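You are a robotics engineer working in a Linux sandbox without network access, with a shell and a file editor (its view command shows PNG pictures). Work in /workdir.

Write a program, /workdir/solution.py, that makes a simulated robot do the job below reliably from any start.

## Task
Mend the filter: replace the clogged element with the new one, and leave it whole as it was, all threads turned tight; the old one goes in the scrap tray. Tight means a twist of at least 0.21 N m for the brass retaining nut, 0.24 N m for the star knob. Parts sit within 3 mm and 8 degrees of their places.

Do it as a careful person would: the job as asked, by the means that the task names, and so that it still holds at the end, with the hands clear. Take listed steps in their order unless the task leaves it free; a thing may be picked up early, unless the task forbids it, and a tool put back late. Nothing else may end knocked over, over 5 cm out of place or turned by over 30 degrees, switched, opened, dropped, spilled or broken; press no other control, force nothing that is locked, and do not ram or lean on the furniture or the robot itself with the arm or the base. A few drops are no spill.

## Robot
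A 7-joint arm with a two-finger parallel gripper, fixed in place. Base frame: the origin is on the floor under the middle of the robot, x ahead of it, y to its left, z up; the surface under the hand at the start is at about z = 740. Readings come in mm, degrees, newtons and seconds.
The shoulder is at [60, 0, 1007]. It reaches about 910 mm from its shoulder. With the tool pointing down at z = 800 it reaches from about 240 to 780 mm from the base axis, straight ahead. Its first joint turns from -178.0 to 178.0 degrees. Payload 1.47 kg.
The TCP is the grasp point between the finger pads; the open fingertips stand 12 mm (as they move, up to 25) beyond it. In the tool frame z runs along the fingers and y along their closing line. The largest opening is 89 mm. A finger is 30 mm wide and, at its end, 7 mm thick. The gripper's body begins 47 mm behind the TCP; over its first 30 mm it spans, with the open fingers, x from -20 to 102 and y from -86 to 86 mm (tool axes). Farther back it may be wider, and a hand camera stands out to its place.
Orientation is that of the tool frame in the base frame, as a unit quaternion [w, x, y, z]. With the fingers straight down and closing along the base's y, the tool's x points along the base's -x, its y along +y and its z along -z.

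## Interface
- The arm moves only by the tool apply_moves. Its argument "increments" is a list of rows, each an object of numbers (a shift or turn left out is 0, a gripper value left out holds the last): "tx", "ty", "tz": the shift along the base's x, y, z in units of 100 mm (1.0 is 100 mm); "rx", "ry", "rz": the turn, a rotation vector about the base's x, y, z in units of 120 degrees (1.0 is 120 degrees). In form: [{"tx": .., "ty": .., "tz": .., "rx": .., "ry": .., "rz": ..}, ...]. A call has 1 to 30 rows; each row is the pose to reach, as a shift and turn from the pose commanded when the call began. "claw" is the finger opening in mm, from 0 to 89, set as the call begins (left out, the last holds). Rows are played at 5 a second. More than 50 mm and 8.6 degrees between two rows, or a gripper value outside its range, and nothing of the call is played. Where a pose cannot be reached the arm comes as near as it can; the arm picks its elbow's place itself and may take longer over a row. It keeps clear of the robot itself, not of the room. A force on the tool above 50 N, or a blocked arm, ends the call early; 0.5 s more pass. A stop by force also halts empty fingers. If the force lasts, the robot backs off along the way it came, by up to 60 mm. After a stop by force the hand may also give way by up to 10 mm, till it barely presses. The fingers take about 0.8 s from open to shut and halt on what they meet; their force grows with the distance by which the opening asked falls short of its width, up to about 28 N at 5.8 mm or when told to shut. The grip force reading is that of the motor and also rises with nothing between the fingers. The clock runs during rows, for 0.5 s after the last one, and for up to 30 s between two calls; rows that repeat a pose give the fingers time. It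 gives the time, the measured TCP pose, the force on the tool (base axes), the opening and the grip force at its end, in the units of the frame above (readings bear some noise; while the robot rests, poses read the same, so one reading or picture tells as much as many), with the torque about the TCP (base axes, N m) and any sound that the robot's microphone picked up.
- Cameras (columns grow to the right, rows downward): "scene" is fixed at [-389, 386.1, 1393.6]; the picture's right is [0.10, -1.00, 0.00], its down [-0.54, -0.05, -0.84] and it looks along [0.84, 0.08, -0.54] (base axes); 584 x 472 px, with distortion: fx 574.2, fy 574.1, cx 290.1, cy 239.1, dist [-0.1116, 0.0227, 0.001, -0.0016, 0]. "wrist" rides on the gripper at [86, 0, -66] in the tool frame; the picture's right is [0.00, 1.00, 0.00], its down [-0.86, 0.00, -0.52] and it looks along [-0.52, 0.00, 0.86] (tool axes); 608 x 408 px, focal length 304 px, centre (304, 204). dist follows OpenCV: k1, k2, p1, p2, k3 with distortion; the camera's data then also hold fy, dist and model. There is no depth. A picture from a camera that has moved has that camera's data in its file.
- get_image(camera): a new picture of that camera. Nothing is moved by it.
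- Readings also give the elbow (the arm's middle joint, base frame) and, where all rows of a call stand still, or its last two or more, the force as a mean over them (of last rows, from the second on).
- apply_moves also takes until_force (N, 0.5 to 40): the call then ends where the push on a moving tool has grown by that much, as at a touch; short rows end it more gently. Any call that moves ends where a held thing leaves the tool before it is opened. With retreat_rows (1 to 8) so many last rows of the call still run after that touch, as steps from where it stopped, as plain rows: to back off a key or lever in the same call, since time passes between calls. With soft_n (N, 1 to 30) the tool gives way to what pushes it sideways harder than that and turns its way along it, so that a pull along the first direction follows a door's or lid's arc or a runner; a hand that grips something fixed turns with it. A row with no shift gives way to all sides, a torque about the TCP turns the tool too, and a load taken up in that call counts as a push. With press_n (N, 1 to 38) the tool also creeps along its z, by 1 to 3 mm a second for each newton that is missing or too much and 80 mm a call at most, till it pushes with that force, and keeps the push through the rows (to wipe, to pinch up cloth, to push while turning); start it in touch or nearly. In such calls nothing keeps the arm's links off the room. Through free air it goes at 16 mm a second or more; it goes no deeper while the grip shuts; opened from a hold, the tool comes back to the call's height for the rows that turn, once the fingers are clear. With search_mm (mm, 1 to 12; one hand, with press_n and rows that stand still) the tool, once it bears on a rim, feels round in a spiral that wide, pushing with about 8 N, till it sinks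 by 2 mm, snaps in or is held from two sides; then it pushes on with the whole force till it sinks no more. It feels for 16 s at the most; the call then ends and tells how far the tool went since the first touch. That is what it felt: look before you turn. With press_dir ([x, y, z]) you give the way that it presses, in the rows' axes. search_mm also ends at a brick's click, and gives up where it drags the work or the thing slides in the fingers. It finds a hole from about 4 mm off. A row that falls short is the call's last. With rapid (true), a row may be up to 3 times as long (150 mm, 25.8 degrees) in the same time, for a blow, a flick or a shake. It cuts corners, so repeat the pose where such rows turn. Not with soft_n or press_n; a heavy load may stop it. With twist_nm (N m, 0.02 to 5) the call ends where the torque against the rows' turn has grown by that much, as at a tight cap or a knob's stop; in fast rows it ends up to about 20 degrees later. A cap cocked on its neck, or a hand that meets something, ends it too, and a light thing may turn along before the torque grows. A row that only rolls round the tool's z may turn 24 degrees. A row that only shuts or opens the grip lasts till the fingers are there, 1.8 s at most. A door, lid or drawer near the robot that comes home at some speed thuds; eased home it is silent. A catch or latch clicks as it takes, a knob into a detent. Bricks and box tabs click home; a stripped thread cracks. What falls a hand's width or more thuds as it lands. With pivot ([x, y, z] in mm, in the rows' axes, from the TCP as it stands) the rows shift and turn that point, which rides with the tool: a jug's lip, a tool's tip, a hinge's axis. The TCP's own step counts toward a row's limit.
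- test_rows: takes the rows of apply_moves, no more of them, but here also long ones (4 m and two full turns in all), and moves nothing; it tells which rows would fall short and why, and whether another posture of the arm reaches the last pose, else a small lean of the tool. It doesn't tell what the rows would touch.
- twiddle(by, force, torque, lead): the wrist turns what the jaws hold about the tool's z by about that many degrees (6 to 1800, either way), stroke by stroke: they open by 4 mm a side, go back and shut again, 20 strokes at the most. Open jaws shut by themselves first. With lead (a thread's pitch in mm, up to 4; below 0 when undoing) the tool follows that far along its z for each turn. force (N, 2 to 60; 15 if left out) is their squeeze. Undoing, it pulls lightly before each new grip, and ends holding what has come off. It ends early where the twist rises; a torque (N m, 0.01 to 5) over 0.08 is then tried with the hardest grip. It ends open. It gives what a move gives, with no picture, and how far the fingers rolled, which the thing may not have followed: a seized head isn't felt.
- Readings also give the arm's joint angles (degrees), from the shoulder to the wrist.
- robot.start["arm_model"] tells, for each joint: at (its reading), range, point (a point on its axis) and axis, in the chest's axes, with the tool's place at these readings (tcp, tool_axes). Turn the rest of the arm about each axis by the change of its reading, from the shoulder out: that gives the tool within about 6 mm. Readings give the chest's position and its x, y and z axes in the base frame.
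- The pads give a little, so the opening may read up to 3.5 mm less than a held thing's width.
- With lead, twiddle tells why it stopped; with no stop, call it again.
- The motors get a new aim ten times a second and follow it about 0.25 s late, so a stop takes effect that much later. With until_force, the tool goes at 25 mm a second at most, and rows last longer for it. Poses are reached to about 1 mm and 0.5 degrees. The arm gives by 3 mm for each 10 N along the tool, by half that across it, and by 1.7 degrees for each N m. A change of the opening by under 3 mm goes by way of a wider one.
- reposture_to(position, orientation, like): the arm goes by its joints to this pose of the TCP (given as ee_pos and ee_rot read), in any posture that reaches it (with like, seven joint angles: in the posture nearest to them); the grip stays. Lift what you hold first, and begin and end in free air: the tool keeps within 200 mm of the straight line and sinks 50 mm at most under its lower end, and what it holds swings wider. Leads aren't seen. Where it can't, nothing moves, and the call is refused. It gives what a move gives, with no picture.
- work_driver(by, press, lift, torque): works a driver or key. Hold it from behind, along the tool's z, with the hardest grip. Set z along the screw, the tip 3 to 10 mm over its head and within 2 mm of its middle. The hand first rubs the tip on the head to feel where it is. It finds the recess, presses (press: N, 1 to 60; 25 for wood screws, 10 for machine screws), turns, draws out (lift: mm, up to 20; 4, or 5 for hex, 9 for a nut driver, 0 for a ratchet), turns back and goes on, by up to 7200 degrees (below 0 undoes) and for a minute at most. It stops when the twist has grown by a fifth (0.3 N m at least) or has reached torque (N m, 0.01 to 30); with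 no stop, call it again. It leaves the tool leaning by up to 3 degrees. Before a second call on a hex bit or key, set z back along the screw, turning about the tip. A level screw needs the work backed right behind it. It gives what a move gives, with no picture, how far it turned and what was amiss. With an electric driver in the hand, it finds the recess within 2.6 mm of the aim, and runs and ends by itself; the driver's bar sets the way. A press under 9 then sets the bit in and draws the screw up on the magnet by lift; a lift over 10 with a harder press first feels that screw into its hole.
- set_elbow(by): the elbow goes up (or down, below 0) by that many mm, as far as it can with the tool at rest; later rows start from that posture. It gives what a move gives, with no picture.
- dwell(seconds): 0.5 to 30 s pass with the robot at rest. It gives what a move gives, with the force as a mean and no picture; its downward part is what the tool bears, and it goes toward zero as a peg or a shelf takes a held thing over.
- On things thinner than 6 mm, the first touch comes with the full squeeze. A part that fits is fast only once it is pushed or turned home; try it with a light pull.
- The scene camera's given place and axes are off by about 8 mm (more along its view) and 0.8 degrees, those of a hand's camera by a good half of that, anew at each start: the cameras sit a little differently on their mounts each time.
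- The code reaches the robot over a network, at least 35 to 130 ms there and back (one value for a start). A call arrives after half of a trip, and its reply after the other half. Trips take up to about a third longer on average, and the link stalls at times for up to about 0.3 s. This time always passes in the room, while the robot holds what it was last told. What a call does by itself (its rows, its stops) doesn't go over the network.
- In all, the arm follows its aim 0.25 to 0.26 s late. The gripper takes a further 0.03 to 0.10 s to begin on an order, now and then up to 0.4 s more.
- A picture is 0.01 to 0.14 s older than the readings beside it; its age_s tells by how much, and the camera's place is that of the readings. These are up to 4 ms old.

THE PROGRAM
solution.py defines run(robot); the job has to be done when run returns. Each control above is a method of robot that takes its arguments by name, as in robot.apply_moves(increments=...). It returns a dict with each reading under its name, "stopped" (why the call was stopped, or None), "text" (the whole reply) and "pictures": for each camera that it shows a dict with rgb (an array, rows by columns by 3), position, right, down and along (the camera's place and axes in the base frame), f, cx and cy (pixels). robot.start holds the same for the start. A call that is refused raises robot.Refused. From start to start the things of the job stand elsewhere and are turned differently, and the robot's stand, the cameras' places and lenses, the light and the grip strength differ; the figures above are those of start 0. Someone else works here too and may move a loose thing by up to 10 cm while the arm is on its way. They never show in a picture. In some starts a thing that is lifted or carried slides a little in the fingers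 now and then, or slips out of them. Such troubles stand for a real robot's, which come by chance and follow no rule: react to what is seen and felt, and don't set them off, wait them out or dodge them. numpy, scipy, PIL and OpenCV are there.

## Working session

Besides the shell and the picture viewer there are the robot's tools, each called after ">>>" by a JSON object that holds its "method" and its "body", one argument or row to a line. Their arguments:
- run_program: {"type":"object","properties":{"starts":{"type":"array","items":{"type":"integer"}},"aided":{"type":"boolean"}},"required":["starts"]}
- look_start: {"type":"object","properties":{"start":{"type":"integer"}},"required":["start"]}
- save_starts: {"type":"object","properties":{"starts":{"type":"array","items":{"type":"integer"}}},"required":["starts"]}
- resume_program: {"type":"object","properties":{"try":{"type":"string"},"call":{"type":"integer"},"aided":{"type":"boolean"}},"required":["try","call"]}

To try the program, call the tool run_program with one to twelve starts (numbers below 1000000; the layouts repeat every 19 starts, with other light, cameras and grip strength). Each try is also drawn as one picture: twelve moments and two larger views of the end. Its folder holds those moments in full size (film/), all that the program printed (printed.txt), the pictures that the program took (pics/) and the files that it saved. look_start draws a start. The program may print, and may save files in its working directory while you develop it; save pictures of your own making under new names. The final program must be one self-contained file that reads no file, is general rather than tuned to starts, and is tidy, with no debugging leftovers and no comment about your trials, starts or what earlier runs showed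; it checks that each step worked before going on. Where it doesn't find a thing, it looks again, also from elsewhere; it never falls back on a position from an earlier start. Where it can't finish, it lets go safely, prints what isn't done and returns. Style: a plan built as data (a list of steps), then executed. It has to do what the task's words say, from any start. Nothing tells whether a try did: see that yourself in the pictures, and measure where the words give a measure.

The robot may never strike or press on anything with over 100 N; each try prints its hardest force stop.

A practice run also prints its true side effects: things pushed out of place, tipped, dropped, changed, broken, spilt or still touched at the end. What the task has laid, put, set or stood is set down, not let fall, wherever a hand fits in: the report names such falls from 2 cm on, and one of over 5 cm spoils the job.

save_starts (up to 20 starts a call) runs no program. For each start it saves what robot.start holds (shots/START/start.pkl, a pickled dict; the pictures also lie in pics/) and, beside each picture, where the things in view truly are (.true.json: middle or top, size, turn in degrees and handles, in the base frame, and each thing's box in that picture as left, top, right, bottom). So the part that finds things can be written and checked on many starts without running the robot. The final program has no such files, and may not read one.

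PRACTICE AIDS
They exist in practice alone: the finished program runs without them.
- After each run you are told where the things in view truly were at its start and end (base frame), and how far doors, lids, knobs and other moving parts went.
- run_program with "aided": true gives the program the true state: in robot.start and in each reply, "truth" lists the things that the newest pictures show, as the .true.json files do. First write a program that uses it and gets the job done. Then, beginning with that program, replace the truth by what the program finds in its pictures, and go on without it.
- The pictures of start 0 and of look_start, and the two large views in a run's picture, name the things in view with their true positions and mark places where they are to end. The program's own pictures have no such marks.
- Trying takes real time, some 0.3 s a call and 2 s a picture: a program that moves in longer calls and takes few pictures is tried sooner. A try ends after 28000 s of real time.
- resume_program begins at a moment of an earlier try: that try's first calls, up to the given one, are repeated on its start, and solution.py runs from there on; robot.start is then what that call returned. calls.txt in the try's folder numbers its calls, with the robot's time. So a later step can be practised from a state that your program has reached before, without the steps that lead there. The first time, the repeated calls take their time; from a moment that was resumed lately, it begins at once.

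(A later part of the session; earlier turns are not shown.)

```bash
cd /workdir; cat my/p4_job.py
```

```text
# ---------------------------------------------------------------------------------------------
# The job
# ---------------------------------------------------------------------------------------------

BOARD_TOP = 758.0       # first guess; the filter's pictures give the true height
SEEN = 0.45             # the agreement from which a thing counts as found
TWIST = 0.4             # N m, what both threads are tightened to
STROKE = 216            # degrees of one turn of the wrist on a thread


def lean(held):
    """The angle, about the closing line, between a held part's axis and the fingers."""
    return np.degrees(np.arctan2(-held.axis[0], -held.axis[2]))


class Job:
    def __init__(self, robot):
        self.robot, self.arm = robot, Arm(robot)
        self.mount = self.arm.pose.inverse() @ camera_pose(robot.start["pictures"]["wrist"])
        self.parts = make_parts()
        self.bench = None
        self.held = None        # the part in the hand
        self.in_hand = None     # its pose in the tool's frame

    # -- Moving

    def move(self, *goals, **options):
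        """Move, and make sure that what is held stays. Returns whether an asked-for touch came."""
        stopped = self.arm.move(*goals, **options)
        if self.held and (self.arm.gap < self.held.width - 6 or "left the" in (stopped or "")):
            part, self.held = self.held, None
            raise Trouble(f"the {part.name} slipped out of the fingers")
        if stopped and not options.keys() & {"until_force", "press_n"}:
            raise Trouble(f"the arm was stopped: {stopped}")
        return bool(stopped)

    def clearance(self, poses, gaps=None, but=None, load=None):
        """How far the arm, and a part at the pose `load` in the hand, stay from all else."""
        spheres = hand_spheres(gaps or [self.arm.gap])
        if load:
            spheres = np.r_[spheres, np.c_[load.to_world(self.held.solid.points), 0 * self.held.solid.points[:, 0]][::3]]
        spheres = np.concatenate([np.r_[np.c_[q.to_world(spheres[:, :3]), spheres[:, 3]], forearm_spheres(q)]
                                  for q in poses])
        return self.bench.clearance(spheres[:, :3], spheres[:, 3], but)

    def travel(self, goal, settle=2):
        """Go to a pose by the lowest way that is clear."""
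        def raised(pose, z):
            pose = pose.at_height(max(z, pose.p[2]))
            for _ in range(30):
                if stretch(pose) > 628:
                    pose = pose.shifted(-5 * direction(outward(pose.p)))
            return pose

        start, load = self.arm.aim, self.held and self.in_hand
        needed = min(18, self.clearance([start, goal], load=load) - 2)
        heights = np.arange(max(start.p[2], goal.p[2]), 1180, 20)
        for route in [[goal]] + [[raised(start, z), raised(goal, z), goal] for z in heights]:
            poses = self.arm.path(route, 15)
            if not poses or min(map(stretch, poses)) > 200 and self.clearance(poses, load=load) > needed:
                self.move(*route, settle=settle)
                return
        raise Trouble("there is no clear way for the arm")

    def open_to(self, gap):
        if abs(self.arm.gap - gap) > 3:
            self.arm.grip(gap)

    # -- Looking

    def look(self):
        picture = self.robot.get_image(camera="wrist")["pictures"]["wrist"]
        view = View(picture, self.arm.pose @ self.mount, self.arm.pose)
        for finger in finger_hulls(self.arm.gap):
            view.blank_out(view.tool.to_world(finger))
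        return view

    def viewpoint(self, target, distance, facing, pitch):
        """The tool pose from which the hand's camera looks at a point."""
        tool = tool_pose(target, facing, pitch)
        return tool.shifted(-tool.R @ self.mount.to_world(UP * distance))

    def overviews(self):
        """Pictures of the bench from one side after the other."""
        self.open_to(89)
        away = heading(self.bench.frame.R[:, 1])
        for x, y, distance, aside in ((0, 60, 430, 0), (-170, 110, 330, 35), (170, 60, 330, -35),
                                      (-120, -40, 330, -70), (120, -40, 330, 70), (0, 170, 330, 0)):
            for pitch in (20, 10, 30, 0, 40):
                pose = self.viewpoint(self.bench.at(x, y, 0).p, distance, away + aside, pitch)
                if within_reach(pose) and stretch(pose) > 330 and self.clearance([pose]) > 30:
                    self.travel(pose)
                    yield self.look()
                    break

    def recognise(self, thing, views):
        """Update a thing's pose from the views: try where it was, then everywhere."""
        bench, pose, score = self.bench, None, 0
        if thing.pose is not None and bench.on_rod(thing):
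            pose, score = bench.search_rod(thing, views)
        elif thing.pose is not None:
            near = thing.centre + [(x, y, 0) for x in range(-8, 9, 4) for y in range(-8, 9, 4)]
            pose, score = bench.search(thing, views, near, 4)
        if score < SEEN + 0.1:
            spacing = int(np.clip(thing.radius / 2.5, 7, 16))
            spots = bench.grid(range(-330, 350, spacing), range(-160, 340, spacing))
            finds = [(pose, score), bench.search(thing, views, spots, spacing)]
            if thing is not bench.tray:
                finds.append(bench.search_rod(thing, views))
            pose, score = max(finds, key=lambda find: find[1])
        if score < SEEN:
            return False
        thing.pose = pose
        if not bench.on_rod(thing):
            thing.pose = bench.refine(thing, pose, views)
        return True

    def find(self, thing):
        """Find a thing from where the hand is, or else from elsewhere."""
        if self.recognise(thing, [self.look()]):
            return
        for view in self.overviews():
            if self.recognise(thing, [view]):
                return
        raise Trouble(f"the {thing.name} is nowhere to be seen")

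    def inspect(self):
        """Measure how the held part sits between the fingers."""
        part, view = self.held, self.look()
        pinch = self.in_hand.to_world(UP * part.pinch)

        def sitting(x):
            shift, tilt, spin, zero = x[..., :3], x[..., 3], x[..., 4], 0 * x[..., 0]
            return (Pose.of(np.concatenate([pinch + shift, np.stack([zero, tilt, zero], -1)], -1))
                    @ (self.in_hand.shifted(-pinch) @ Pose.of(np.stack([zero] * 5 + [spin], -1))))

        def score(rows, coarse):
            match, share = part.solid.match(view, view.tool @ sitting(rows), 2 * coarse)
            return match * ramp(share, 0.3, 0.6) * (1 - 0.1 * np.tanh(np.linalg.norm(rows[:, :4], axis=1) / 8))

        seeds = [(x, 0, z, tilt, spin) for x in range(-12, 13, 3) for z in range(-12, 19, 3)
                 for tilt in range(-24, 25, 6) for spin in range(0, max(part.period, 1), 18)]
        row, value = climb(score, seeds, (1.5, 0.7 if part.period else 0.2, 1.5, 3, 8 if part.period else 0))
        if value < 0.25:
            raise Trouble(f"the {part.name} does not sit well in the fingers")
        x, _ = fit_edges([part.solid], [view], lambda x, _: self.mount.inverse() @ sitting(row + x),
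                         (1, 0.5, 1, 1.5, 3), reaches=(3, 2))
        self.in_hand = sitting(row + x)

    # -- Finding the filter

    def sightings(self):
        """Pictures that may show the filter: the fixed camera's, and the hand's from all round."""
        first = outward(self.arm.pose.p)
        for bearing in (first, 45, 0, 90, -45, -90):
            if bearing != first:
                self.move(tool_pose(at_height(SHOULDER + 430 * direction(bearing), 1130), bearing, 20), settle=2)
            picture = self.robot.get_image(camera="scene")["pictures"]["scene"]
            yield View(picture, camera_pose(picture))
            yield self.look()

    def find_filter(self):
        """Find the filter roughly, then measure it and the hand camera's mount together."""
        self.open_to(89)
        self.move(self.arm.aim.at_height(max(self.arm.aim.p[2], 1120)))
        everywhere = np.array([(x, y, BOARD_TOP) for x in range(-400, 900, 12) for y in range(-850, 850, 12)])
        for view in self.sightings():
            frame, score = find_housing(view, everywhere, 12)
            if score < 0.13:
                continue
            above = tool_pose(at_height(frame.p, 1120), outward(frame.p), 10)
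            try:
                self.arm.straighten(above)
            except self.robot.Refused:
                self.move(above)
            self.move(above, settle=2)
            frame, score = find_housing(self.look(), everywhere[np.linalg.norm(everywhere - frame.p, axis=1) < 90], 8)
            if score > 0.2:
                self.calibrate(frame)
                return
        raise Trouble("the filter is nowhere to be seen")

    def calibrate(self, frame):
        views = []
        for aside, ahead, height, pitch in ((100, -30, 240, 14), (90, 0, 178, 0), (0, 35, 195, -18),
                                            (-90, 0, 178, 0), (-100, -30, 240, 14)):
            facing = outward(frame.p) + aside
            self.move(tool_pose(frame.p + ahead * direction(facing) + height * UP, facing, pitch), settle=3)
            views.append(self.look())

        def relative(x, view):
            return (view.tool @ self.mount @ Pose.of(x[4:])).inverse() @ frame @ Pose.of([*x[:3], 0, 0, x[3]])

        x, share = fit_edges([PLATE, HOUSING], views, relative, (5, 5, 3, 2, 5, 5, 5, 0.6, 0.6, 0.6),
                             reaches=(20, 14, 8, 4, 3, 2))
        if share < 0.5:
            raise Trouble("the filter's outline does not fit its pictures")
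        self.mount = self.mount @ Pose.of(x[4:])
        self.bench = Bench(frame @ Pose.of([*x[:3], 0, 0, x[3]]), list(self.parts.values()))
        for name in ("knob", "cover", "nut", "old"):
            self.parts[name].pose = self.bench.at(0, 0, self.parts[name].seat)

    def survey(self):
        """Find the leaflet, the tray and the new element."""
        missing, views = [self.bench.tray, self.parts["new"]], []
        for view in self.overviews():
            views.append(view)
            self.bench.mark_leaflet(views)
            missing = [thing for thing in missing if not self.recognise(thing, [view])]
            if not missing:
                return
        raise Trouble(f"the {missing[0].name} is nowhere to be seen")

    # -- Picking up and setting down

    def plan_grasp(self, part):
        """The tool pose that pinches a part as nearly in line with it as there is room for."""
        sides = [part.pose]
        if part.reversible and part.tilt > 45:
            sides.append(part.pose @ Pose.of([0, 0, part.height, 0, 180, 0]))
        if abs(part.pose.axis[2]) > 0.9:
            facings = heading(part.pose.R[:, 0]) + 90 + np.arange(0, 360, 36 if part.period else 12)
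        else:
            facings = heading(part.pose.axis) + np.array([0, 180])
        floor = part.centre - UP * part.stature(part.tilt)
        tips = np.array([(x, 0, fingertip(part.width)) for x in (-15, 15)])
        options = []
        for pose, facing, pitch in product(sides, facings, range(-40, 51, 5)):
            tool = tool_pose(pose.to_world(UP * part.pinch), facing, pitch).backed(14)
            angle = abs(lean(tool.inverse() @ pose))
            for point, normal in [(floor, UP)] + [(pose.p, pose.axis)] * int(angle < 60):
                tool = tool.shifted(normal * max(0, 3.5 - ((tool.to_world(tips) - point) @ normal).min()))
            if within_reach(tool) and within_reach(tool.backed(60)):
                options.append((angle + abs(wrist_angle(tool)) / 12, tool, pose))
        options.sort(key=lambda option: option[0])
        for slack, (_, tool, pose) in product((14, 4), options):
            if self.clearance([tool, tool.backed(30), tool.backed(60)], [part.width, part.width + 18], part) > slack:
                part.pose = pose
                return tool
        raise Trouble(f"the {part.name} lies where the hand cannot get at it")

    def approach(self, part):
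        """Bring the open fingers round a part, checking on the way that it is still there."""
        if part.pose is None:
            self.find(part)
        for _ in range(6):
            self.open_to(part.width + 18)
            self.travel(self.plan_grasp(part).backed(60))
            self.find(part)
            grasp = self.plan_grasp(part)
            offset = self.arm.aim.inverse() @ grasp.backed(60)
            if np.linalg.norm(offset.p) > 12 or np.linalg.norm(turn_vector(offset.R)) > 25:
                continue
            self.travel(grasp.backed(45), settle=0)
            before = part.centre
            touched = self.move(grasp, step=5, settle=2, until_force=5)
            if not touched and self.recognise(part, [self.look()]) and level_distance(part.centre, before) < 3:
                return
            self.move(grasp.backed(60), step=20, settle=2)
            self.find(part)
        raise Trouble(f"the fingers do not get round the {part.name}")

    def shut_on(self, part):
        if abs(self.arm.grip(0) - part.width) > 4:
            self.arm.grip(part.width + 18)
            raise Trouble(f"the fingers missed the {part.name}")

    def take(self, part):
        """Lift a part that the fingers have shut on clear of the rod or the surface."""
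        rise = ROD_TIP + 12 - self.bench.height_of(part.pose.p) if self.bench.on_rod(part) else 25
        self.held, self.in_hand, part.pose = part, self.arm.pose.inverse() @ part.pose, None
        self.in_hand.p[1] -= self.in_hand.to_world(UP * part.pinch)[1]
        if self.move(self.arm.aim.shifted(UP * rise), step=5, until_force=12):
            self.release()
            raise Trouble(f"the {part.name} does not come free")

    def pick(self, part):
        self.approach(part)
        if part.pitch and self.bench.on_rod(part):
            self.unscrew(part)
        else:
            self.shut_on(part)
        self.take(part)

    def release(self):
        """Let go of the held part where it is, and back off."""
        part, self.held = self.held, None
        part.pose = self.arm.pose @ self.in_hand
        self.arm.grip(part.width + 14)
        self.move(self.arm.aim.backed(60), step=20, settle=2)

    def carrying(self, centre, facing, tilt=0.0):
        """The tool pose that puts the held part's centre at a point, with its axis at this tilt."""
        tool = tool_pose(centre, facing, tilt - lean(self.in_hand))
        return tool.shifted(-tool.R @ self.in_hand.to_world(self.held.middle))

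    def plan_rest(self, spots):
        """The centre, facing and tilt at which to rest the held part, as upright as can be."""
        part = self.held
        tilts = [sign * tilt for tilt in part.tilts for sign in (1, -1)[:1 + bool(tilt)]]
        for tilt in (tilt for tilt in tilts if -46 < tilt - lean(self.in_hand) < 56):
            for slack, spot in product((14, 4), spots[:40]):
                centre = at_height(spot, self.bench.floor(spot) + part.stature(tilt))
                for aside in sorted(range(-105, 106, 15), key=abs):
                    rest = centre, outward(spot) + aside, tilt
                    tool = self.carrying(*rest)
                    way = [tool, tool.shifted(UP * 20), tool.backed(60)]
                    if (all(map(within_reach, way)) and self.clearance(way, [part.width, part.width + 14]) > slack
                            and self.clearance([tool.shifted(UP * 5)], load=self.in_hand) > slack):
                        return rest
        raise Trouble(f"there is no place to set the {part.name} down")

    def set_down(self, spots):
        """Lower the held part onto the first of the spots that has room, till it touches."""
        part = self.held
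        for _ in range(4):
            centre, facing, tilt = self.plan_rest(spots)
            self.travel(self.carrying(centre + UP * 20, facing, tilt))
            self.inspect()
            self.move(self.carrying(centre + UP * 8, facing, tilt), step=5, until_force=3)
            touched = self.move(self.carrying(centre - UP * 8, facing, tilt), step=2.5, until_force=3)
            if touched and (self.arm.pose @ self.in_hand).to_world(part.middle)[2] < centre[2] + 6:
                self.release()
                self.find(part)
                return
            self.move(self.arm.aim.shifted(UP * 30), step=20)
            if touched:
                spots = [spot for spot in spots if level_distance(spot, centre) > 2 * part.radius]
        raise Trouble(f"the {part.name} finds no rest")

    # -- Threads

    def regrip(self, part, wrist):
        """Take a new hold of a part on the rod, with the wrist near this angle."""
        self.open_to(part.width + 13)
        angle = wrist_angle(self.arm.aim) - wrist
        if part.period:
            angle = 36 * round(angle / 36)
        if abs(angle) > 5:
            self.arm.roll(angle)
        hold = self.bench.frame.p + UP * (self.bench.height_of(part.pose.p) + part.pinch + 14)
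        self.move(tool_pose(hold, attitude(self.arm.aim)[0]), step=5, settle=2)
        self.shut_on(part)

    def stroke(self, part, angle, **options):
        """Turn a gripped part along its thread. Returns whether the twist ended the stroke."""
        height = self.bench.height_of(part.pose.p)
        rise = np.clip(height + part.pitch * angle / 360, part.seat, max(height, part.thread_start)) - height
        stopped = self.arm.roll(angle, rise, **options)
        part.pose = part.pose @ Pose.of([0, 0, rise, 0, 0, angle])
        return bool(stopped)

    def is_threaded(self, part):
        """Pull lightly on a gripped part."""
        before = self.arm.aim
        if self.move(before.shifted(UP * 4.5), step=1.5, until_force=5):
            return True
        part.pose = part.pose.shifted(UP * 4.5)
        return False

    def unscrew(self, part):
        for _ in range(20):
            self.regrip(part, STROKE / 2)
            self.stroke(part, STROKE)
            if not self.is_threaded(part):
                return
        raise Trouble(f"the {part.name} does not come off its thread")

    def start_thread(self, part):
        """Turn a part under light pressure till its thread has caught."""
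        for _ in range(5):
            self.regrip(part, -STROKE / 2)
            self.stroke(part, -STROKE, pace=12, press_n=3, twist_nm=0.15)
            if self.is_threaded(part):
                return
            self.move(self.arm.aim.shifted(-UP * 4.5), step=1.5, until_force=3)
            part.pose = self.bench.at(0, 0, part.thread_start)
        raise Trouble(f"the thread of the {part.name} does not catch")

    def run_down(self, part):
        """Turn a part down to its seat, slowly at the end."""
        for _ in range(20):
            self.regrip(part, -STROKE / 2)
            near = self.bench.height_of(part.pose.p) - part.seat < 1.7 * part.pitch
            if self.stroke(part, -STROKE, pace=8 if near else 22, twist_nm=0.12):
                return
        raise Trouble(f"the {part.name} does not come to a stop")

    def tighten(self, part):
        """Turn in small steps till the twist is reached or the fingers slip."""
        for _ in range(3):
            self.arm.grip(part.width + 13)
            idle = self.arm.twist
            self.regrip(part, -STROKE / 4)
            twists = []
            while len(twists) < 30 and max(twists, default=0) < TWIST:
                self.arm.roll(-4)
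                twists.append(self.arm.twist - idle)
            if max(twists) > 1.3 * part.tight:
                return
        raise Trouble(f"the {part.name} does not get tight")

    # -- The steps of the plan

    def take_off(self, name):
        """Take a part off the filter and rest it on the board."""
        part = self.parts[name]
        if self.held is not part:
            self.pick(part)
        self.set_down(self.bench.free_spots(part))

    def scrap(self, name):
        part, tray = self.parts[name], self.bench.tray
        for _ in range(4):
            if self.held is not part:
                self.pick(part)
            self.travel(self.carrying(tray.centre + UP * 110, outward(tray.centre), lean(self.in_hand)))
            if not self.recognise(tray, [self.look()]):
                self.set_down(self.bench.free_spots(part))
                self.find(tray)
                continue
            self.set_down([tray.pose.to_world(np.array([x, y, 0])) for x in (0, -22, 22) for y in (0, -22, 22)])
            self.find(tray)
            if self.bench.in_tray(part):
                return
        raise Trouble(f"the {part.name} is not in the tray")

    def put_on(self, name):
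        """Lower a part over the rod till it rests on its seat or on the start of its thread."""
        part, bench = self.parts[name], self.bench

        def over_rod(foot):
            along = heading(bench.frame.R[:, 0])
            facing = min((along, along + 180), key=lambda f: abs(wrap(f - outward(bench.frame.p))))
            return self.carrying(bench.at(0, 0, foot).p + part.middle, facing)

        for _ in range(8):
            if self.held is not part:
                self.pick(part)
            if abs(lean(self.in_hand)) < 12:
                self.travel(over_rod(ROD_TIP + 14))
                self.inspect()
                if abs(lean(self.in_hand)) < 12:
                    break
            self.set_down(bench.free_spots(part))
        else:
            raise Trouble(f"the {part.name} does not get in line with the fingers")
        self.move(over_rod(ROD_TIP + 5), step=10, settle=2)
        for _ in range(4):
            foot = bench.height_of((self.arm.pose @ self.in_hand).p)
            goal = self.arm.aim.shifted(UP * (part.thread_start - 5 - foot))
            self.move(goal, step=4, until_force=4)
            if bench.height_of((self.arm.pose @ self.in_hand).p) < part.thread_start + 2.5:
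                break
            self.move(self.arm.aim, settle=5, press_n=6, search_mm=4)
        else:
            self.move(over_rod(ROD_TIP + 14), step=5, until_force=12)
            raise Trouble(f"the {part.name} does not go over the rod")
        self.release()
        self.find(part)
        if not bench.on_rod(part) or bench.height_of(part.pose.p) > part.thread_start + 3:
            raise Trouble(f"the {part.name} does not sit on the filter")

    def screw_tight(self, name):
        part = self.parts[name]
        if part.pose is None or not self.bench.on_rod(part):
            self.put_on(name)
        self.approach(part)
        self.start_thread(part)
        self.run_down(part)
        self.tighten(part)
        self.arm.grip(part.width + 14)
        self.move(self.arm.aim.backed(50), step=20, settle=2)
        self.find(part)
        if not self.bench.on_rod(part) or self.bench.height_of(part.pose.p) > part.seat + 3:
            raise Trouble(f"the {part.name} is not down on its seat")

    def stand_back(self):
        """Leave the hand above the bench and check the result from there."""
        views = [next(self.overviews())]
        old = self.parts["old"]
        if self.recognise(self.bench.tray, views) and self.recognise(old, views) and not self.bench.in_tray(old):
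            self.scrap("old")
            next(self.overviews())

    # -- When a step goes wrong

    def back_off(self):
        """Get the hand into free air. A held part stays in it."""
        self.arm.move(settle=3)
        if self.held is None:
            self.arm.grip(min(89, max(self.arm.gap + 14, 50)))
            self.arm.move(self.arm.aim.backed(30), step=5, until_force=15)

    def give_up(self):
        """Rest what is held and clear the hand."""
        try:
            if self.held:
                self.set_down(self.bench.free_spots(self.held))
        except Trouble:
            if self.held:
                self.arm.move(self.arm.aim.shifted(-UP * 200), step=4, until_force=3)
        self.arm.grip(89)
        self.arm.move(self.arm.aim.shifted(UP * max(0, 1000 - self.arm.aim.p[2])), step=5, until_force=15)


@dataclass
class Step:
    aim: str
    action: callable
    arguments: tuple = ()


PLAN = [
    Step("find the filter", Job.find_filter),
    Step("find the new element and the tray", Job.survey),
    Step("unscrew the star knob", Job.take_off, ("knob",)),
    Step("lift the cover off", Job.take_off, ("cover",)),
    Step("unscrew the retaining nut", Job.take_off, ("nut",)),
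    Step("put the clogged element in the scrap tray", Job.scrap, ("old",)),
    Step("put the new element on", Job.put_on, ("new",)),
    Step("put the retaining nut on", Job.put_on, ("nut",)),
    Step("turn the retaining nut tight", Job.screw_tight, ("nut",)),
    Step("put the cover on", Job.put_on, ("cover",)),
    Step("put the star knob on", Job.put_on, ("knob",)),
    Step("turn the star knob tight", Job.screw_tight, ("knob",)),
    Step("check the result with the hand clear", Job.stand_back),
]


def carry_out(job, step, attempts=5):
    for _ in range(attempts):
        try:
            step.action(job, *step.arguments)
            return True
        except (Trouble, job.robot.Refused) as trouble:
            print(f"{step.aim}: {trouble}")
            job.back_off()
    return False


def run(robot):
    job = Job(robot)
    for i, step in enumerate(PLAN):
        if not carry_out(job, step):
            job.give_up()
            print("Not done: " + "; ".join(left.aim for left in PLAN[i:]))
            return
    print("The filter has its new element and both threads are tight.")
```

```bash
cd /workdir; cat my/dev_tail.py; cat my/rlib.py; cat my/tlib.py; nproc; free -g; ls runs/013_start0 | head -80
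```

```text
# ======================= development harness (not part of the final file) =======================
import pickle as _pk, time as _tm, sys as _sys
_N={'knob':'star knob','cover':'filter cover','nut':'brass retaining nut','old':'clogged element','new':'element'}
_S=dict(n=0,calls=0,truth={},log=open('log.txt','w'),job=None,pic=None)
def _L(*a):
    j=_S['job']; print(f"[{_S['calls']} t{j.arm.state['t']:.0f}]" if j else '',*a,file=_S['log'],flush=True)
class _Rob:
    def __init__(s,r): s.r=r; s.start=r.start; s.Refused=r.Refused
    def __getattr__(s,n):
        f=getattr(s.r,n)
        def g(**k):
            r=f(**k); _S['calls']+=1
            if n=='get_image':
                _S['pic']=list(r['pictures'].values())[0]; _S['truth']={t['name']:t for t in r.get('truth',[]) if 'centre' in t}
            else:
                o={a:b for a,b in k.items() if a!='increments'}
                if r.get('stopped') or 'press_n' in k or 'sound' in r['text'] or n!='apply_moves':
                    _L('  CALL',n,o if n=='apply_moves' else '',r['ee_pos'],'F',r['ft_force'],'T',r['wrist_torque'][2],'gap',r['finger_gap'],'|',r['stopped'],'|',' '.join(l for l in r['text'].split('\n') if not l.split(':')[0] in('t','ee_pos','ee_rot','ft_force','wrist_torque','finger_gap','grip_force','joint angles','elbow','chest position','chest axes','truth','mean force'))[:400])
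                _S.setdefault('trace',[]).append((r['t'],o,r['ee_pos'],r['ee_rot'],r['ft_force'],r['wrist_torque'],r['finger_gap'],r['grip_force'],r['joint angles'],r['stopped']))
            return r
        return g
def _key(job,th):
    for k,p in job.parts.items():
        if p is th: return k
    return 'tray'
def _err(job,th,pose):
    t=_S['truth'].get(_N.get(_key(job,th),'scrap tray'))
    if pose is None or t is None: return 'no truth' if pose is not None else None
    return f"err {(pose.to_world(th.middle)-t['centre']).round(1)} tilt {angle_between(pose.axis,UP):.1f}/{t['tilt']}"
def _wrap(cls,name,after=None,before=None):
    f=getattr(cls,name)
    def g(s,*a,**k):
        if before: before(s,*a,**k)
        r=f(s,*a,**k)
        if after: after(s,r,*a,**k)
        return r
    setattr(cls,name,g)
def _look(j,v):
    _S['n']+=1; who=_sys._getframe(2).f_code.co_name; d=dict(_S['pic']); T=lambda q:None if q is None else (q.p,q.R)
    d.update(p=v.tool.p,R=v.tool.R,gap=j.arm.gap,truth=_S['truth'],mount=T(j.mount),bench=T(j.bench and j.bench.frame),parts={k:T(p.pose) for k,p in j.parts.items()},tray=T(j.bench and j.bench.tray.pose),
      leaflet=T(j.bench.leaflet[0].pose) if j.bench and j.bench.leaflet else None,held=j.held and _key(j,j.held),in_hand=T(j.in_hand),who=who,call=_S['calls'])
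    _pk.dump(d,open(f"v{_S['n']:03d}.pkl",'wb'))
_wrap(Job,'look',_look)
_wrap(Job,'recognise',lambda j,r,th,v:_L(f"v{_S['n']} recognise",_key(j,th),r,_S.pop('sc',None),_err(j,th,th.pose),th.pose is not None and j.bench.frame.to_local(th.pose.p).round(1)))
_wrap(Bench,'search',lambda b,r,*a:_S.setdefault('sc',[]).append(round(float(r[1]),2)))
_wrap(Bench,'search_rod',lambda b,r,*a:_S.setdefault('sc',[]).append('rod%.2f'%r[1]))
_climb=climb
def climb(*a,**k):
    r=_climb(*a,**k); _S['climb']=r[1]; return r
_fh=find_housing
def find_housing(*a):
    r=_fh(*a); _L('housing',r[0] and (r[0].p.round(1),round(heading(r[0].R[:,0]),1)),round(r[1],2)); return r
_wrap(Job,'inspect',lambda j,r:_L(f"v{_S['n']} inspect",_key(j,j.held),round(_S['climb'],2),'was',_S['was'],'now',j.in_hand.p.round(1),round(lean(j.in_hand),1),_err(j,j.held,j.arm.pose@j.in_hand),'gap',j.arm.gap),lambda j:_S.update(was=(j.in_hand.p.round(1),round(float(lean(j.in_hand)),1))))
_wrap(Job,'calibrate',lambda j,r,f:_L('calibrated',j.bench.frame.p.round(2),round(heading(j.bench.frame.R[:,0]),2),j.mount.p.round(2),_S['truth'].get('filter cover',{}).get('centre')))
_wrap(Job,'plan_grasp',lambda j,r,p:_L('grasp',_key(j,p),r.p.round(1),'wrist',round(wrist_angle(r)),'lean',round(lean(r.inverse()@p.pose)),'J',j.arm.state['joint angles']))
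_wrap(Job,'plan_rest',lambda j,r,s:_L('rest',j.bench.frame.to_local(r[0]).round(),round(wrap(outward(r[0])-r[1])),r[2]))
_wrap(Job,'stroke',lambda j,r,p,a,**k:_L('stroke',_key(j,p),a,k,r,'h',round(j.bench.height_of(p.pose.p),1),'F',j.arm.force,'T',j.arm.twist,'gap',j.arm.gap))
_wrap(Arm,'roll',lambda a,r,x,*_,**k:abs(x)<5 and _L('  tw',a.twist))
_co=carry_out
def carry_out(job,step):
    _L('==== STEP',step.aim); _S['job']=job
    r=_co(job,step); _pk.dump(_S.get('trace'),open('trace.pkl','wb')); return r
_print=print
def print(*a,**k):
    if 'file' not in k: _L('PRINT',*a)
    _print(*a,**k)
_run=run
def run(robot):
    np.set_printoptions(legacy='1.25',suppress=True)
    _run(_Rob(robot)); print('t',_S['job'].arm.state['t'],'calls',_S['calls'],'pics',_S['n'])
import pickle,json,time,sys,glob,re
for f in ('p1_motion','p2_vision','p3_world','p4_job'): exec(open(f'/workdir/my/{f}.py').read())
_t=open('/workdir/my/tlib.py').read(); exec(_t[_t.index('np.set_print'):])
NAMES={'knob':'star knob','cover':'filter cover','nut':'brass retaining nut','old':'clogged element','new':'element','tray':'scrap tray'}
def restore(f):
    d=pickle.load(open(f,'rb')); j=Job.__new__(Job); U=lambda q:None if q is None else Pose(q[0].copy(),q[1].copy())
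    j.parts=make_parts(); j.mount=U(d['mount']); j.bench=Bench(U(d['bench']),list(j.parts.values()))
    for k,p in j.parts.items(): p.pose=U(d['parts'][k])
    j.bench.tray.pose=U(d['tray'])
    if d['leaflet']: j.bench.leaflet=[Block(U(d['leaflet']),(430,330),200,bears=False)]
    j.held=d['held'] and j.parts[d['held']]; j.in_hand=U(d['in_hand']); T=Pose(d['p'],d['R'])
    v=View(d,T@j.mount,T)
    for q in finger_hulls(d['gap']): v.blank_out(T.to_world(q))
    j.look=lambda:v; j.things=dict(j.parts,tray=j.bench.tray)
    return j,v,d
def events(run,kind):
    for line in open(f'{run}/log.txt'):
        m=re.search(r' v(\d+) '+kind+r' (\w+)',line)
        if m: yield f'{run}/v{int(m[1]):03d}.pkl',m[2]
def label(im,t):
    cv2.putText(im,t,(4,16),0,.5,(0,0,255),1,cv2.LINE_AA); return im
import pickle,glob,sys,time,json
for f in ('p1_motion','p2_vision'): exec(open(f'/workdir/my/{f}.py').read())
np.set_printoptions(precision=2,suppress=True,linewidth=170)
def draw(im,view,solid,pose,sc,col=(0,255,0)):
    which,px,n,l=solid.contour(view,view.camera.inverse()@pose)
    for p,m in zip(px,n):
        t=m[::-1]*[1,-1]*1.0
        cv2.line(im,tuple((((p-t)+.5)*sc*16-8).astype(int)),tuple((((p+t)+.5)*sc*16-8).astype(int)),col,1,cv2.LINE_AA,4)
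    return px
def crop(rgb,view,items,size=400,gamma=.7):
    px=np.concatenate([s.contour(view,view.camera.inverse()@p)[1] for s,p in items]); px=np.clip(px,0,[607,407]); c=(px.min(0)+px.max(0))/2; w=(px.max(0)-px.min(0)).max()/2+14
    sc=size/2/w
    im=cv2.resize((255*(rgb[:,:,::-1]/255.)**gamma).astype(np.uint8),None,fx=sc,fy=sc,interpolation=cv2.INTER_CUBIC)
    for (s,p),col in zip(items,[(0,255,0),(0,0,255),(255,0,255),(255,255,0)]*3): draw(im,view,s,p,sc,col)
    return cv2.getRectSubPix(im,(size,size),tuple(map(float,(c*sc).round()+.5)))
def sheet(L,cols,name='my/v.png'):
    L=list(L)
    while len(L)%cols: L.append(np.zeros_like(L[0]))
    cv2.imwrite(name,np.vstack([np.hstack(L[i:i+cols]) for i in range(0,len(L),cols)]))
2
               total        used        free      shared  buff/cache   available
Mem:               3           0           3           0           0           3
Swap:              0           0           0
calls.txt
film
film.png
log.txt
pics
printed.txt
solution.py
trace.pkl
v001.pkl
v002.pkl
v003.pkl
v004.pkl
v005.pkl
v006.pkl
v007.pkl
v008.pkl
v009.pkl
v010.pkl
v011.pkl
v012.pkl
v013.pkl
v014.pkl
v015.pkl
v016.pkl
v017.pkl
v018.pkl
v019.pkl
v020.pkl
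v021.pkl
v022.pkl
v023.pkl
v024.pkl
v025.pkl
v026.pkl
v027.pkl
v028.pkl
v029.pkl
v030.pkl
v031.pkl
v032.pkl
v033.pkl
v034.pkl
v035.pkl
v036.pkl
v037.pkl
v038.pkl
v039.pkl
v040.pkl
v041.pkl
v042.pkl
v043.pkl
v044.pkl
v045.pkl
v046.pkl
v047.pkl
v048.pkl
v049.pkl
v050.pkl
v051.pkl
v052.pkl
v053.pkl
v054.pkl
v055.pkl
v056.pkl
v057.pkl
v058.pkl
v059.pkl
v060.pkl
v061.pkl
v062.pkl
v063.pkl
v064.pkl
v065.pkl
v066.pkl
v067.pkl
v068.pkl
v069.pkl
v070.pkl
v071.pkl
v072.pkl
```

View /workdir/start0/pics/000_scene.png

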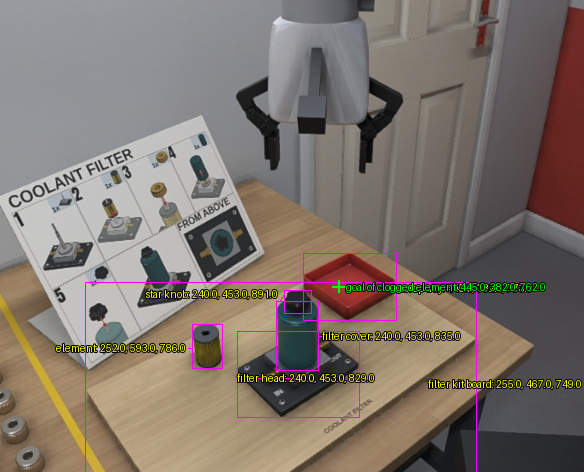

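```bash
cd /workdir; cut -c1-210 runs/013_start0/log.txt | grep -v "CALL\|stroke" | head -120
```

```text
 ==== STEP find the filter
[2 t1] housing (array([232.1, 437.1, 758. ]), -45.1) 0.4
[5 t6] housing (array([243.7, 447.4, 758. ]), -45.1) 0.64
[15 t23] calibrated [240.16 452.52 757.47] -44.89 [ 86.19  -3.2  -65.4 ] [240.0, 453.0, 835.0]
[15 t23] ==== STEP find the new element and the tray
[17 t28] v7 recognise tray True [0.8] err [ 4.4  0.3 -0.5] tilt 0.0/0 [197.8  97.9  -0. ]
[17 t28] v7 recognise new True [0.77, 'rod0.09'] err [ 0.7  0.5 -0.6] tilt 0.0/0 [-90.6 108.7  -0. ]
[17 t28] ==== STEP unscrew the star knob
[18 t31] grasp knob [240.2 452.5 907.5] wrist -13 lean 0 J [80.4, 1.4, -13.3, 101.5, -8.5, 58.8, 25.1]
[20 t34] v8 recognise knob True ['rod0.77'] err [ 0.2 -0.5  0.5] tilt 0.0/0 [  0.    0.  122.5]
[20 t34] grasp knob [240.2 452.5 908. ] wrist 7 lean 0 J [78.6, 3.3, -10.4, 113.1, 0.4, 63.7, -13.0]
[23 t40] v9 recognise knob True ['rod0.71'] err [ 0.2 -0.5 -0.1] tilt 0.0/0 [  0.    0.  121.9]
[90 t146] rest [-150.  -68.   12.] 0 0
[92 t151] v10 inspect knob 0.9 was (array([-0.1,  0. , 27.8]), 0.1) now [-0.   0.  27.6] -0.1 err [ 0.  -0.8 -0.5] tilt 0.1/0 gap 34.3
[97 t157] v11 recognise knob True [0.69] err [ 0.3  0.2 -0. ] tilt 0.0/0 [-150.4  -68.5    0. ]
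[97 t157] ==== STEP lift the cover off
[98 t159] grasp cover [240.2 452.5 869.5] wrist -1 lean 0 J [69.4, 17.5, 18.8, 117.0, -7.7, 46.7, 5.8]
[100 t164] v12 recognise cover True ['rod0.73'] err [ 0.2  0.5 -1.1] tilt 0.0/0 [ 0.   0.  31.5]
[100 t164] grasp cover [240.2 452.5 868.9] wrist -1 lean 0 J [56.1, 5.6, 12.5, 116.7, -1.6, 58.0, 0.3]
[103 t169] v13 recognise cover True ['rod0.58'] err [ 0.2  0.5 -0.2] tilt 0.0/0 [ 0.   0.  32.3]
[105 t177] rest [175. -90.  45.] 0 0
[107 t180] v14 inspect cover 0.43 was (array([ 1.5, -0.2, 78.2]), 0.1) now [ 0.8 -0.2 78.2] 0.2 err [-0.5 -0.5  0.1] tilt 0.2/0 gap 58.1
[112 t187] v15 recognise cover True [0.44, 0.47, 'rod0.00'] err [-0.7 -0.4 -0.5] tilt 0.0/0 [174.6 -90.    0.1]
[112 t187] ==== STEP unscrew the retaining nut
[113 t190] grasp nut [240.2 452.5 880. ] wrist -1 lean 0 J [45.8, -15.9, 1.8, 146.0, 0.5, 49.9, -0.8]
[115 t195] v16 recognise nut True ['rod0.72'] err [0.2 0.5 0.3] tilt 0.0/0 [ 0.   0.  94.3]
[115 t195] grasp nut [240.2 452.5 880.3] wrist -1 lean 0 J [54.7, 4.8, 14.0, 115.7, -1.4, 59.6, 0.4]
[118 t200] v17 recognise nut True ['rod0.71'] err [0.2 0.5 0.6] tilt 0.0/0 [ 0.   0.  94.6]
[185 t308] rest [ 75. 130.   8.] 0 0
[187 t314] v18 inspect nut 0.84 was (array([-0.5, -0.1, 28.8]), -0.1) now [-1.3 -0.1 28.7] -0.4 err [-0.6 -1.  -0.9] tilt 0.3/0 gap 31.5
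[192 t320] v19 recognise nut True [0.8] err [ 0.6  0.2 -0. ] tilt 0.0/0 [ 75.7 131.4  -0. ]
[192 t320] ==== STEP put the clogged element in the scrap tray
[193 t322] grasp old [240.2 452.5 858.5] wrist -1 lean 0 J [48.0, 30.2, 10.1, 97.0, -6.5, 53.1, 4.5]
[195 t328] v20 recognise old True ['rod0.74'] err [ 0.2  0.5 -1.4] tilt 0.0/0 [ 0.   0.  37.1]
[195 t328] grasp old [240.2 452.5 857.6] wrist -1 lean 0 J [50.7, 6.1, 18.3, 118.2, -2.4, 56.0, 1.2]
[198 t334] v21 recognise old True ['rod0.72'] err [ 0.2  0.5 -1.1] tilt 0.0/0 [ 0.   0.  37.4]
[202 t345] v22 recognise tray True [0.51, 0.62] err [-0.  -2.4 -1. ] tilt 0.0/0 [196.6  92.8  -0.4]
[202 t345] rest [197.  93.  32.] 0 0
[204 t348] v23 inspect old 0.6 was (array([ 0.2,  0. , 63.6]), -0.2) now [-1.  -0.2 62.9] -1.8 err [-0.5  0.2 -0.3] tilt 1.6/0 gap 39.9
[209 t354] v24 recognise old True [0.49, 0.5, 'rod0.01'] err [ 0.  -0.3 -0.8] tilt 0.0/0 [197.3  93.7   3.7]
[210 t354] v25 recognise tray False [0.0, 0.32] err [-0.  -2.4 -1. ] tilt 0.0/0 [196.6  92.8  -0.4]
[213 t360] v26 recognise tray False [0.0, 0.24] err [-0.  -2.4 -1. ] tilt 0.0/0 [196.6  92.8  -0.4]
[215 t363] v27 recognise tray False [0.0, 0.0] no truth [196.6  92.8  -0.4]
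[217 t367] v28 recognise tray False [0.0, 0.19] err [-0.  -2.4 -1. ] tilt 0.0/0 [196.6  92.8  -0.4]
[219 t370] v29 recognise tray False [0.0, 0.0] err [-0.  -2.4 -1. ] tilt 0.0/0 [196.6  92.8  -0.4]
[221 t376] v30 recognise tray False [0.0, 0.25] err [-0.  -2.4 -1. ] tilt 0.0/0 [196.6  92.8  -0.4]
[223 t380] v31 recognise tray False [0.0, 0.19] err [-0.  -2.4 -1. ] tilt 0.0/0 [196.6  92.8  -0.4]
[223 t380] PRINT put the clogged element in the scrap tray: the scrap tray is nowhere to be seen
[227 t385] grasp old [446.  379.7 824.2] wrist 2 lean 0 J [66.5, 17.9, -2.9, 92.1, -6.9, 51.5, 22.0]
[229 t388] v32 recognise old True [0.49, 0.5, 'rod0.01'] err [-0.2 -0.8 -0.8] tilt 0.0/0 [197.4  93.1   3.7]
[229 t388] grasp old [445.8 379.2 824.2] wrist 3 lean 0 J [49.8, 18.6, -6.0, 107.5, 2.4, 53.6, 0.2]
[232 t394] v33 recognise old False [0.37, 0.42, 'rod0.01'] err [-0.2 -0.8 -0.8] tilt 0.0/0 [197.4  93.1   3.7]
[234 t398] v34 recognise old True [0.49, 0.51, 'rod0.01'] err [-0.1 -0.5 -0.7] tilt 0.0/0 [197.3  93.5   3.8]
[234 t398] grasp old [445.9 379.5 824.3] wrist 3 lean 0 J [51.4, 18.6, -7.5, 107.4, 2.9, 54.0, 1.0]
[236 t402] v35 recognise old True [0.51, 0.53, 'rod0.01'] err [ 0.  -0.5 -0.7] tilt 0.0/0 [197.4  93.6   3.8]
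[236 t402] grasp old [446.  379.5 824.3] wrist 3 lean 0 J [51.4, 18.4, -7.5, 107.7, 2.9, 53.9, 1.0]
[239 t408] v36 recognise old False [0.4, 0.42, 'rod0.00'] err [ 0.  -0.5 -0.7] tilt 0.0/0 [197.4  93.6   3.8]
[241 t411] v37 recognise old True [0.52, 0.54, 'rod0.01'] err [ 0.1 -0.4 -0.8] tilt 0.0/0 [197.4  93.6   3.8]
[241 t411] grasp old [446.1 379.6 824.2] wrist 3 lean 0 J [50.5, 18.4, -6.5, 107.4, 2.5, 54.3, 0.8]
[243 t415] v38 recognise old True [0.54, 0.56, 'rod0.01'] err [-0.1 -0.4 -0.7] tilt 0.0/0 [197.2  93.5   3.8]
[243 t415] grasp old [445.9 379.6 824.3] wrist 3 lean 0 J [50.5, 18.4, -6.5, 107.4, 2.5, 54.3, 0.8]
[246 t420] v39 recognise old False [0.38, 0.43, 'rod0.00'] err [-0.1 -0.4 -0.7] tilt 0.0/0 [197.2  93.5   3.8]
[248 t424] v40 recognise old True [0.52, 0.52, 'rod0.01'] err [-0.1 -0.7 -0.8] tilt 0.0/0 [197.4  93.4   3.7]
[248 t424] grasp old [445.9 379.3 824.2] wrist 3 lean 0 J [49.6, 18.4, -5.6, 107.3, 2.1, 54.3, 1.0]
[250 t428] v41 recognise old True [0.48, 0.5, 'rod0.01'] err [ 0.1 -0.8 -0.8] tilt 0.0/0 [197.6  93.4   3.7]
[250 t428] grasp old [446.1 379.2 824.2] wrist 3 lean 0 J [49.6, 18.3, -5.7, 107.5, 2.2, 54.2, 1.4]
[253 t434] v42 recognise old True [0.42, 0.47, 'rod0.00'] err [ 0.3 -0.3 -0.4] tilt 0.0/0 [197.4  93.8   4.1]
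[257 t440] v43 recognise tray True [0.57] err [-0.5 -1.8 -1. ] tilt 0.0/0 [195.8  93.   -0.5]
[257 t440] rest [196.  93.  32.] 0 0
[259 t442] v44 inspect old 0.59 was (array([-0.2, -0. , 62.3]), -0.1) now [-4.4 -0.1 63.8] -3.6 err [-2.6 -2.  -1.9] tilt 3.4/0 gap 39.1
[264 t448] v45 recognise old True [0.51, 0.53, 'rod0.00'] err [-0.5 -0.3 -0.9] tilt 0.0/0 [195.4  96.1   3.6]
[265 t448] v46 recognise tray False [0.0, 0.32] err [-0.5 -1.8 -1. ] tilt 0.0/0 [195.8  93.   -0.5]
[268 t455] v47 recognise tray False [0.0, 0.23] err [-0.5 -1.8 -1. ] tilt 0.0/0 [195.8  93.   -0.5]
[270 t458] v48 recognise tray False [0.0, 0.0] no truth [195.8  93.   -0.5]
[272 t461] v49 recognise tray False [0.0, 0.2] err [-0.5 -1.8 -1. ] tilt 0.0/0 [195.8  93.   -0.5]
[274 t465] v50 recognise tray False [0.0, 0.0] err [-0.5 -1.8 -1. ] tilt 0.0/0 [195.8  93.   -0.5]
[276 t470] v51 recognise tray False [0.0, 0.27] err [-0.5 -1.8 -1. ] tilt 0.0/0 [195.8  93.   -0.5]
[278 t474] v52 recognise tray False [0.0, 0.2] err [-0.5 -1.8 -1. ] tilt 0.0/0 [195.8  93.   -0.5]
[278 t474] PRINT put the clogged element in the scrap tray: the scrap tray is nowhere to be seen
[282 t479] grasp old [446.5 382.7 824.1] wrist 3 lean 0 J [78.0, 18.3, -16.3, 92.1, -1.3, 51.5, 18.6]
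[284 t483] v53 recognise old True [0.49, 0.51, 'rod0.01'] err [-0.7 -0.1 -0.8] tilt 0.0/0 [195.2  96.2   3.7]
[284 t483] grasp old [446.3 382.9 824.2] wrist 3 lean 0 J [61.1, 19.1, -18.1, 107.6, 7.2, 54.1, -2.2]
[287 t489] v54 recognise old True [0.38, 0.46, 'rod0.01'] err [-1.2 -1.  -0.9] tilt 0.0/0 [195.4  95.1   3.7]
[291 t495] v55 recognise tray True [0.55, 0.67] err [-0.2 -1.6 -1. ] tilt 0.0/0 [195.9  93.4  -0.5]
[291 t495] rest [196.  93.  32.] 0 0
[293 t498] v56 inspect old 0.61 was (array([-0.2, -0. , 63.4]), -0.1) now [-0.3  0.  63. ] -1.8 err [ 0.1 -0.6 -0.3] tilt 1.6/0 gap 38.7
[298 t504] v57 recognise old True [0.52, 0.54, 'rod0.01'] err [-0.3 -0.  -0.8] tilt 0.0/0 [196.1  93.    3.7]
[299 t504] v58 recognise tray False [0.0, 0.33] err [-0.2 -1.6 -1. ] tilt 0.0/0 [195.9  93.4  -0.5]
[302 t510] v59 recognise tray False [0.0, 0.23] err [-0.2 -1.6 -1. ] tilt 0.0/0 [195.9  93.4  -0.5]
[304 t513] v60 recognise tray False [0.0, 0.0] no truth [195.9  93.4  -0.5]
[306 t517] v61 recognise tray False [0.0, 0.19] err [-0.2 -1.6 -1. ] tilt 0.0/0 [195.9  93.4  -0.5]
[308 t520] v62 recognise tray False [0.0, 0.0] err [-0.2 -1.6 -1. ] tilt 0.0/0 [195.9  93.4  -0.5]
[310 t526] v63 recognise tray False [0.0, 0.24] err [-0.2 -1.6 -1. ] tilt 0.0/0 [195.9  93.4  -0.5]
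[312 t530] v64 recognise tray False [0.0, 0.21] err [-0.2 -1.6 -1. ] tilt 0.0/0 [195.9  93.4  -0.5]
[312 t530] PRINT put the clogged element in the scrap tray: the scrap tray is nowhere to be seen
[316 t535] grasp old [444.7 380.  824.2] wrist 2 lean 0 J [92.2, 20.4, -33.3, 92.5, 6.4, 51.0, 14.1]
[318 t538] v65 recognise old True [0.51, 0.52, 'rod0.01'] err [-0.1  0.5 -0.7] tilt 0.0/0 [195.9  93.4   3.8]
[318 t538] grasp old [444.9 380.5 824.3] wrist 3 lean 0 J [75.8, 21.9, -34.9, 107.1, 15.1, 55.7, -8.1]
[321 t544] v66 recognise old True [0.42, 0.5, 'rod0.01'] err [-0.3  0.5 -0.5] tilt 0.0/0 [195.8  93.4   4. ]
[325 t551] v67 recognise tray True [0.52, 0.64] err [ 0.1 -1.8 -1.1] tilt 0.0/0 [196.2  93.3  -0.5]
[325 t551] rest [196.  93.  31.] 0 0
[327 t554] v68 inspect old 0.43 was (array([ 0.6,  0.1, 62.3]), -0.0) now [-1.4  0.  77.6] -2.4 err [-0.4 -1.1 -1.2] tilt 2.4/1 gap 38.1
[332 t559] v69 recognise old True [0.51, 0.52, 'rod0.00'] err [ 0.2  0.4 -1. ] tilt 0.0/0 [197.6  95.    3.5]
[333 t559] v70 recognise tray False [0.0, 0.31] err [ 0.1 -1.8 -1.1] tilt 0.0/0 [196.2  93.3  -0.5]
[336 t566] v71 recognise tray False [0.0, 0.24] err [ 0.1 -1.8 -1.1] tilt 0.0/0 [196.2  93.3  -0.5]
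[338 t569] v72 recognise tray False [0.0, 0.0] no truth [196.2  93.3  -0.5]
[340 t572] v73 recognise tray False [0.0, 0.19] err [ 0.1 -1.8 -1.1] tilt 0.0/0 [196.2  93.3  -0.5]
[342 t576] v74 recognise tray False [0.0, 0.0] err [ 0.1 -1.8 -1.1] tilt 0.0/0 [196.2  93.3  -0.5]
[344 t581] v75 recognise tray False [0.0, 0.24] err [ 0.1 -1.8 -1.1] tilt 0.0/0 [196.2  93.3  -0.5]
[346 t585] v76 recognise tray False [0.0, 0.19] err [ 0.1 -1.8 -1.1] tilt 0.0/0 [196.2  93.3  -0.5]
[346 t585] PRINT put the clogged element in the scrap tray: the scrap tray is nowhere to be seen
[350 t590] grasp old [447.2 380.4 824. ] wrist 2 lean 0 J [110.0, 27.6, -57.1, 91.9, 22.2, 53.7, 4.5]
[352 t594] v77 recognise old True [0.48, 0.49, 'rod0.01'] err [ 0.   0.1 -0.9] tilt 0.0/0 [197.6  94.7   3.6]
[352 t594] grasp old [447.  380.1 824.1] wrist 3 lean 0 J [91.4, 29.1, -54.6, 106.3, 27.7, 58.8, -16.9]
[355 t600] v78 recognise old False [0.4, 0.44, 'rod0.01'] err [ 0.   0.1 -0.9] tilt 0.0/0 [197.6  94.7   3.6]
[357 t603] v79 recognise old True [0.5, 0.52, 'rod0.01'] err [-0.5  0.2 -1. ] tilt 0.0/0 [197.2  94.4   3.5]
[357 t603] grasp old [446.5 380.2 824. ] wrist 3 lean 0 J [92.4, 30.1, -55.8, 105.8, 28.9, 59.5, -16.8]
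[359 t607] v80 recognise old True [0.52, 0.54, 'rod0.01'] err [ 0.1  0.2 -0.9] tilt 0.0/0 [197.6  94.8   3.6]
[359 t607] grasp old [447.1 380.2 824.1] wrist 3 lean 0 J [92.6, 30.0, -55.8, 106.0, 28.8, 59.4, -16.7]
[362 t612] v81 recognise old False [0.4, 0.45, 'rod0.01'] err [ 0.1  0.2 -0.9] tilt 0.0/0 [197.6  94.8   3.6]
```

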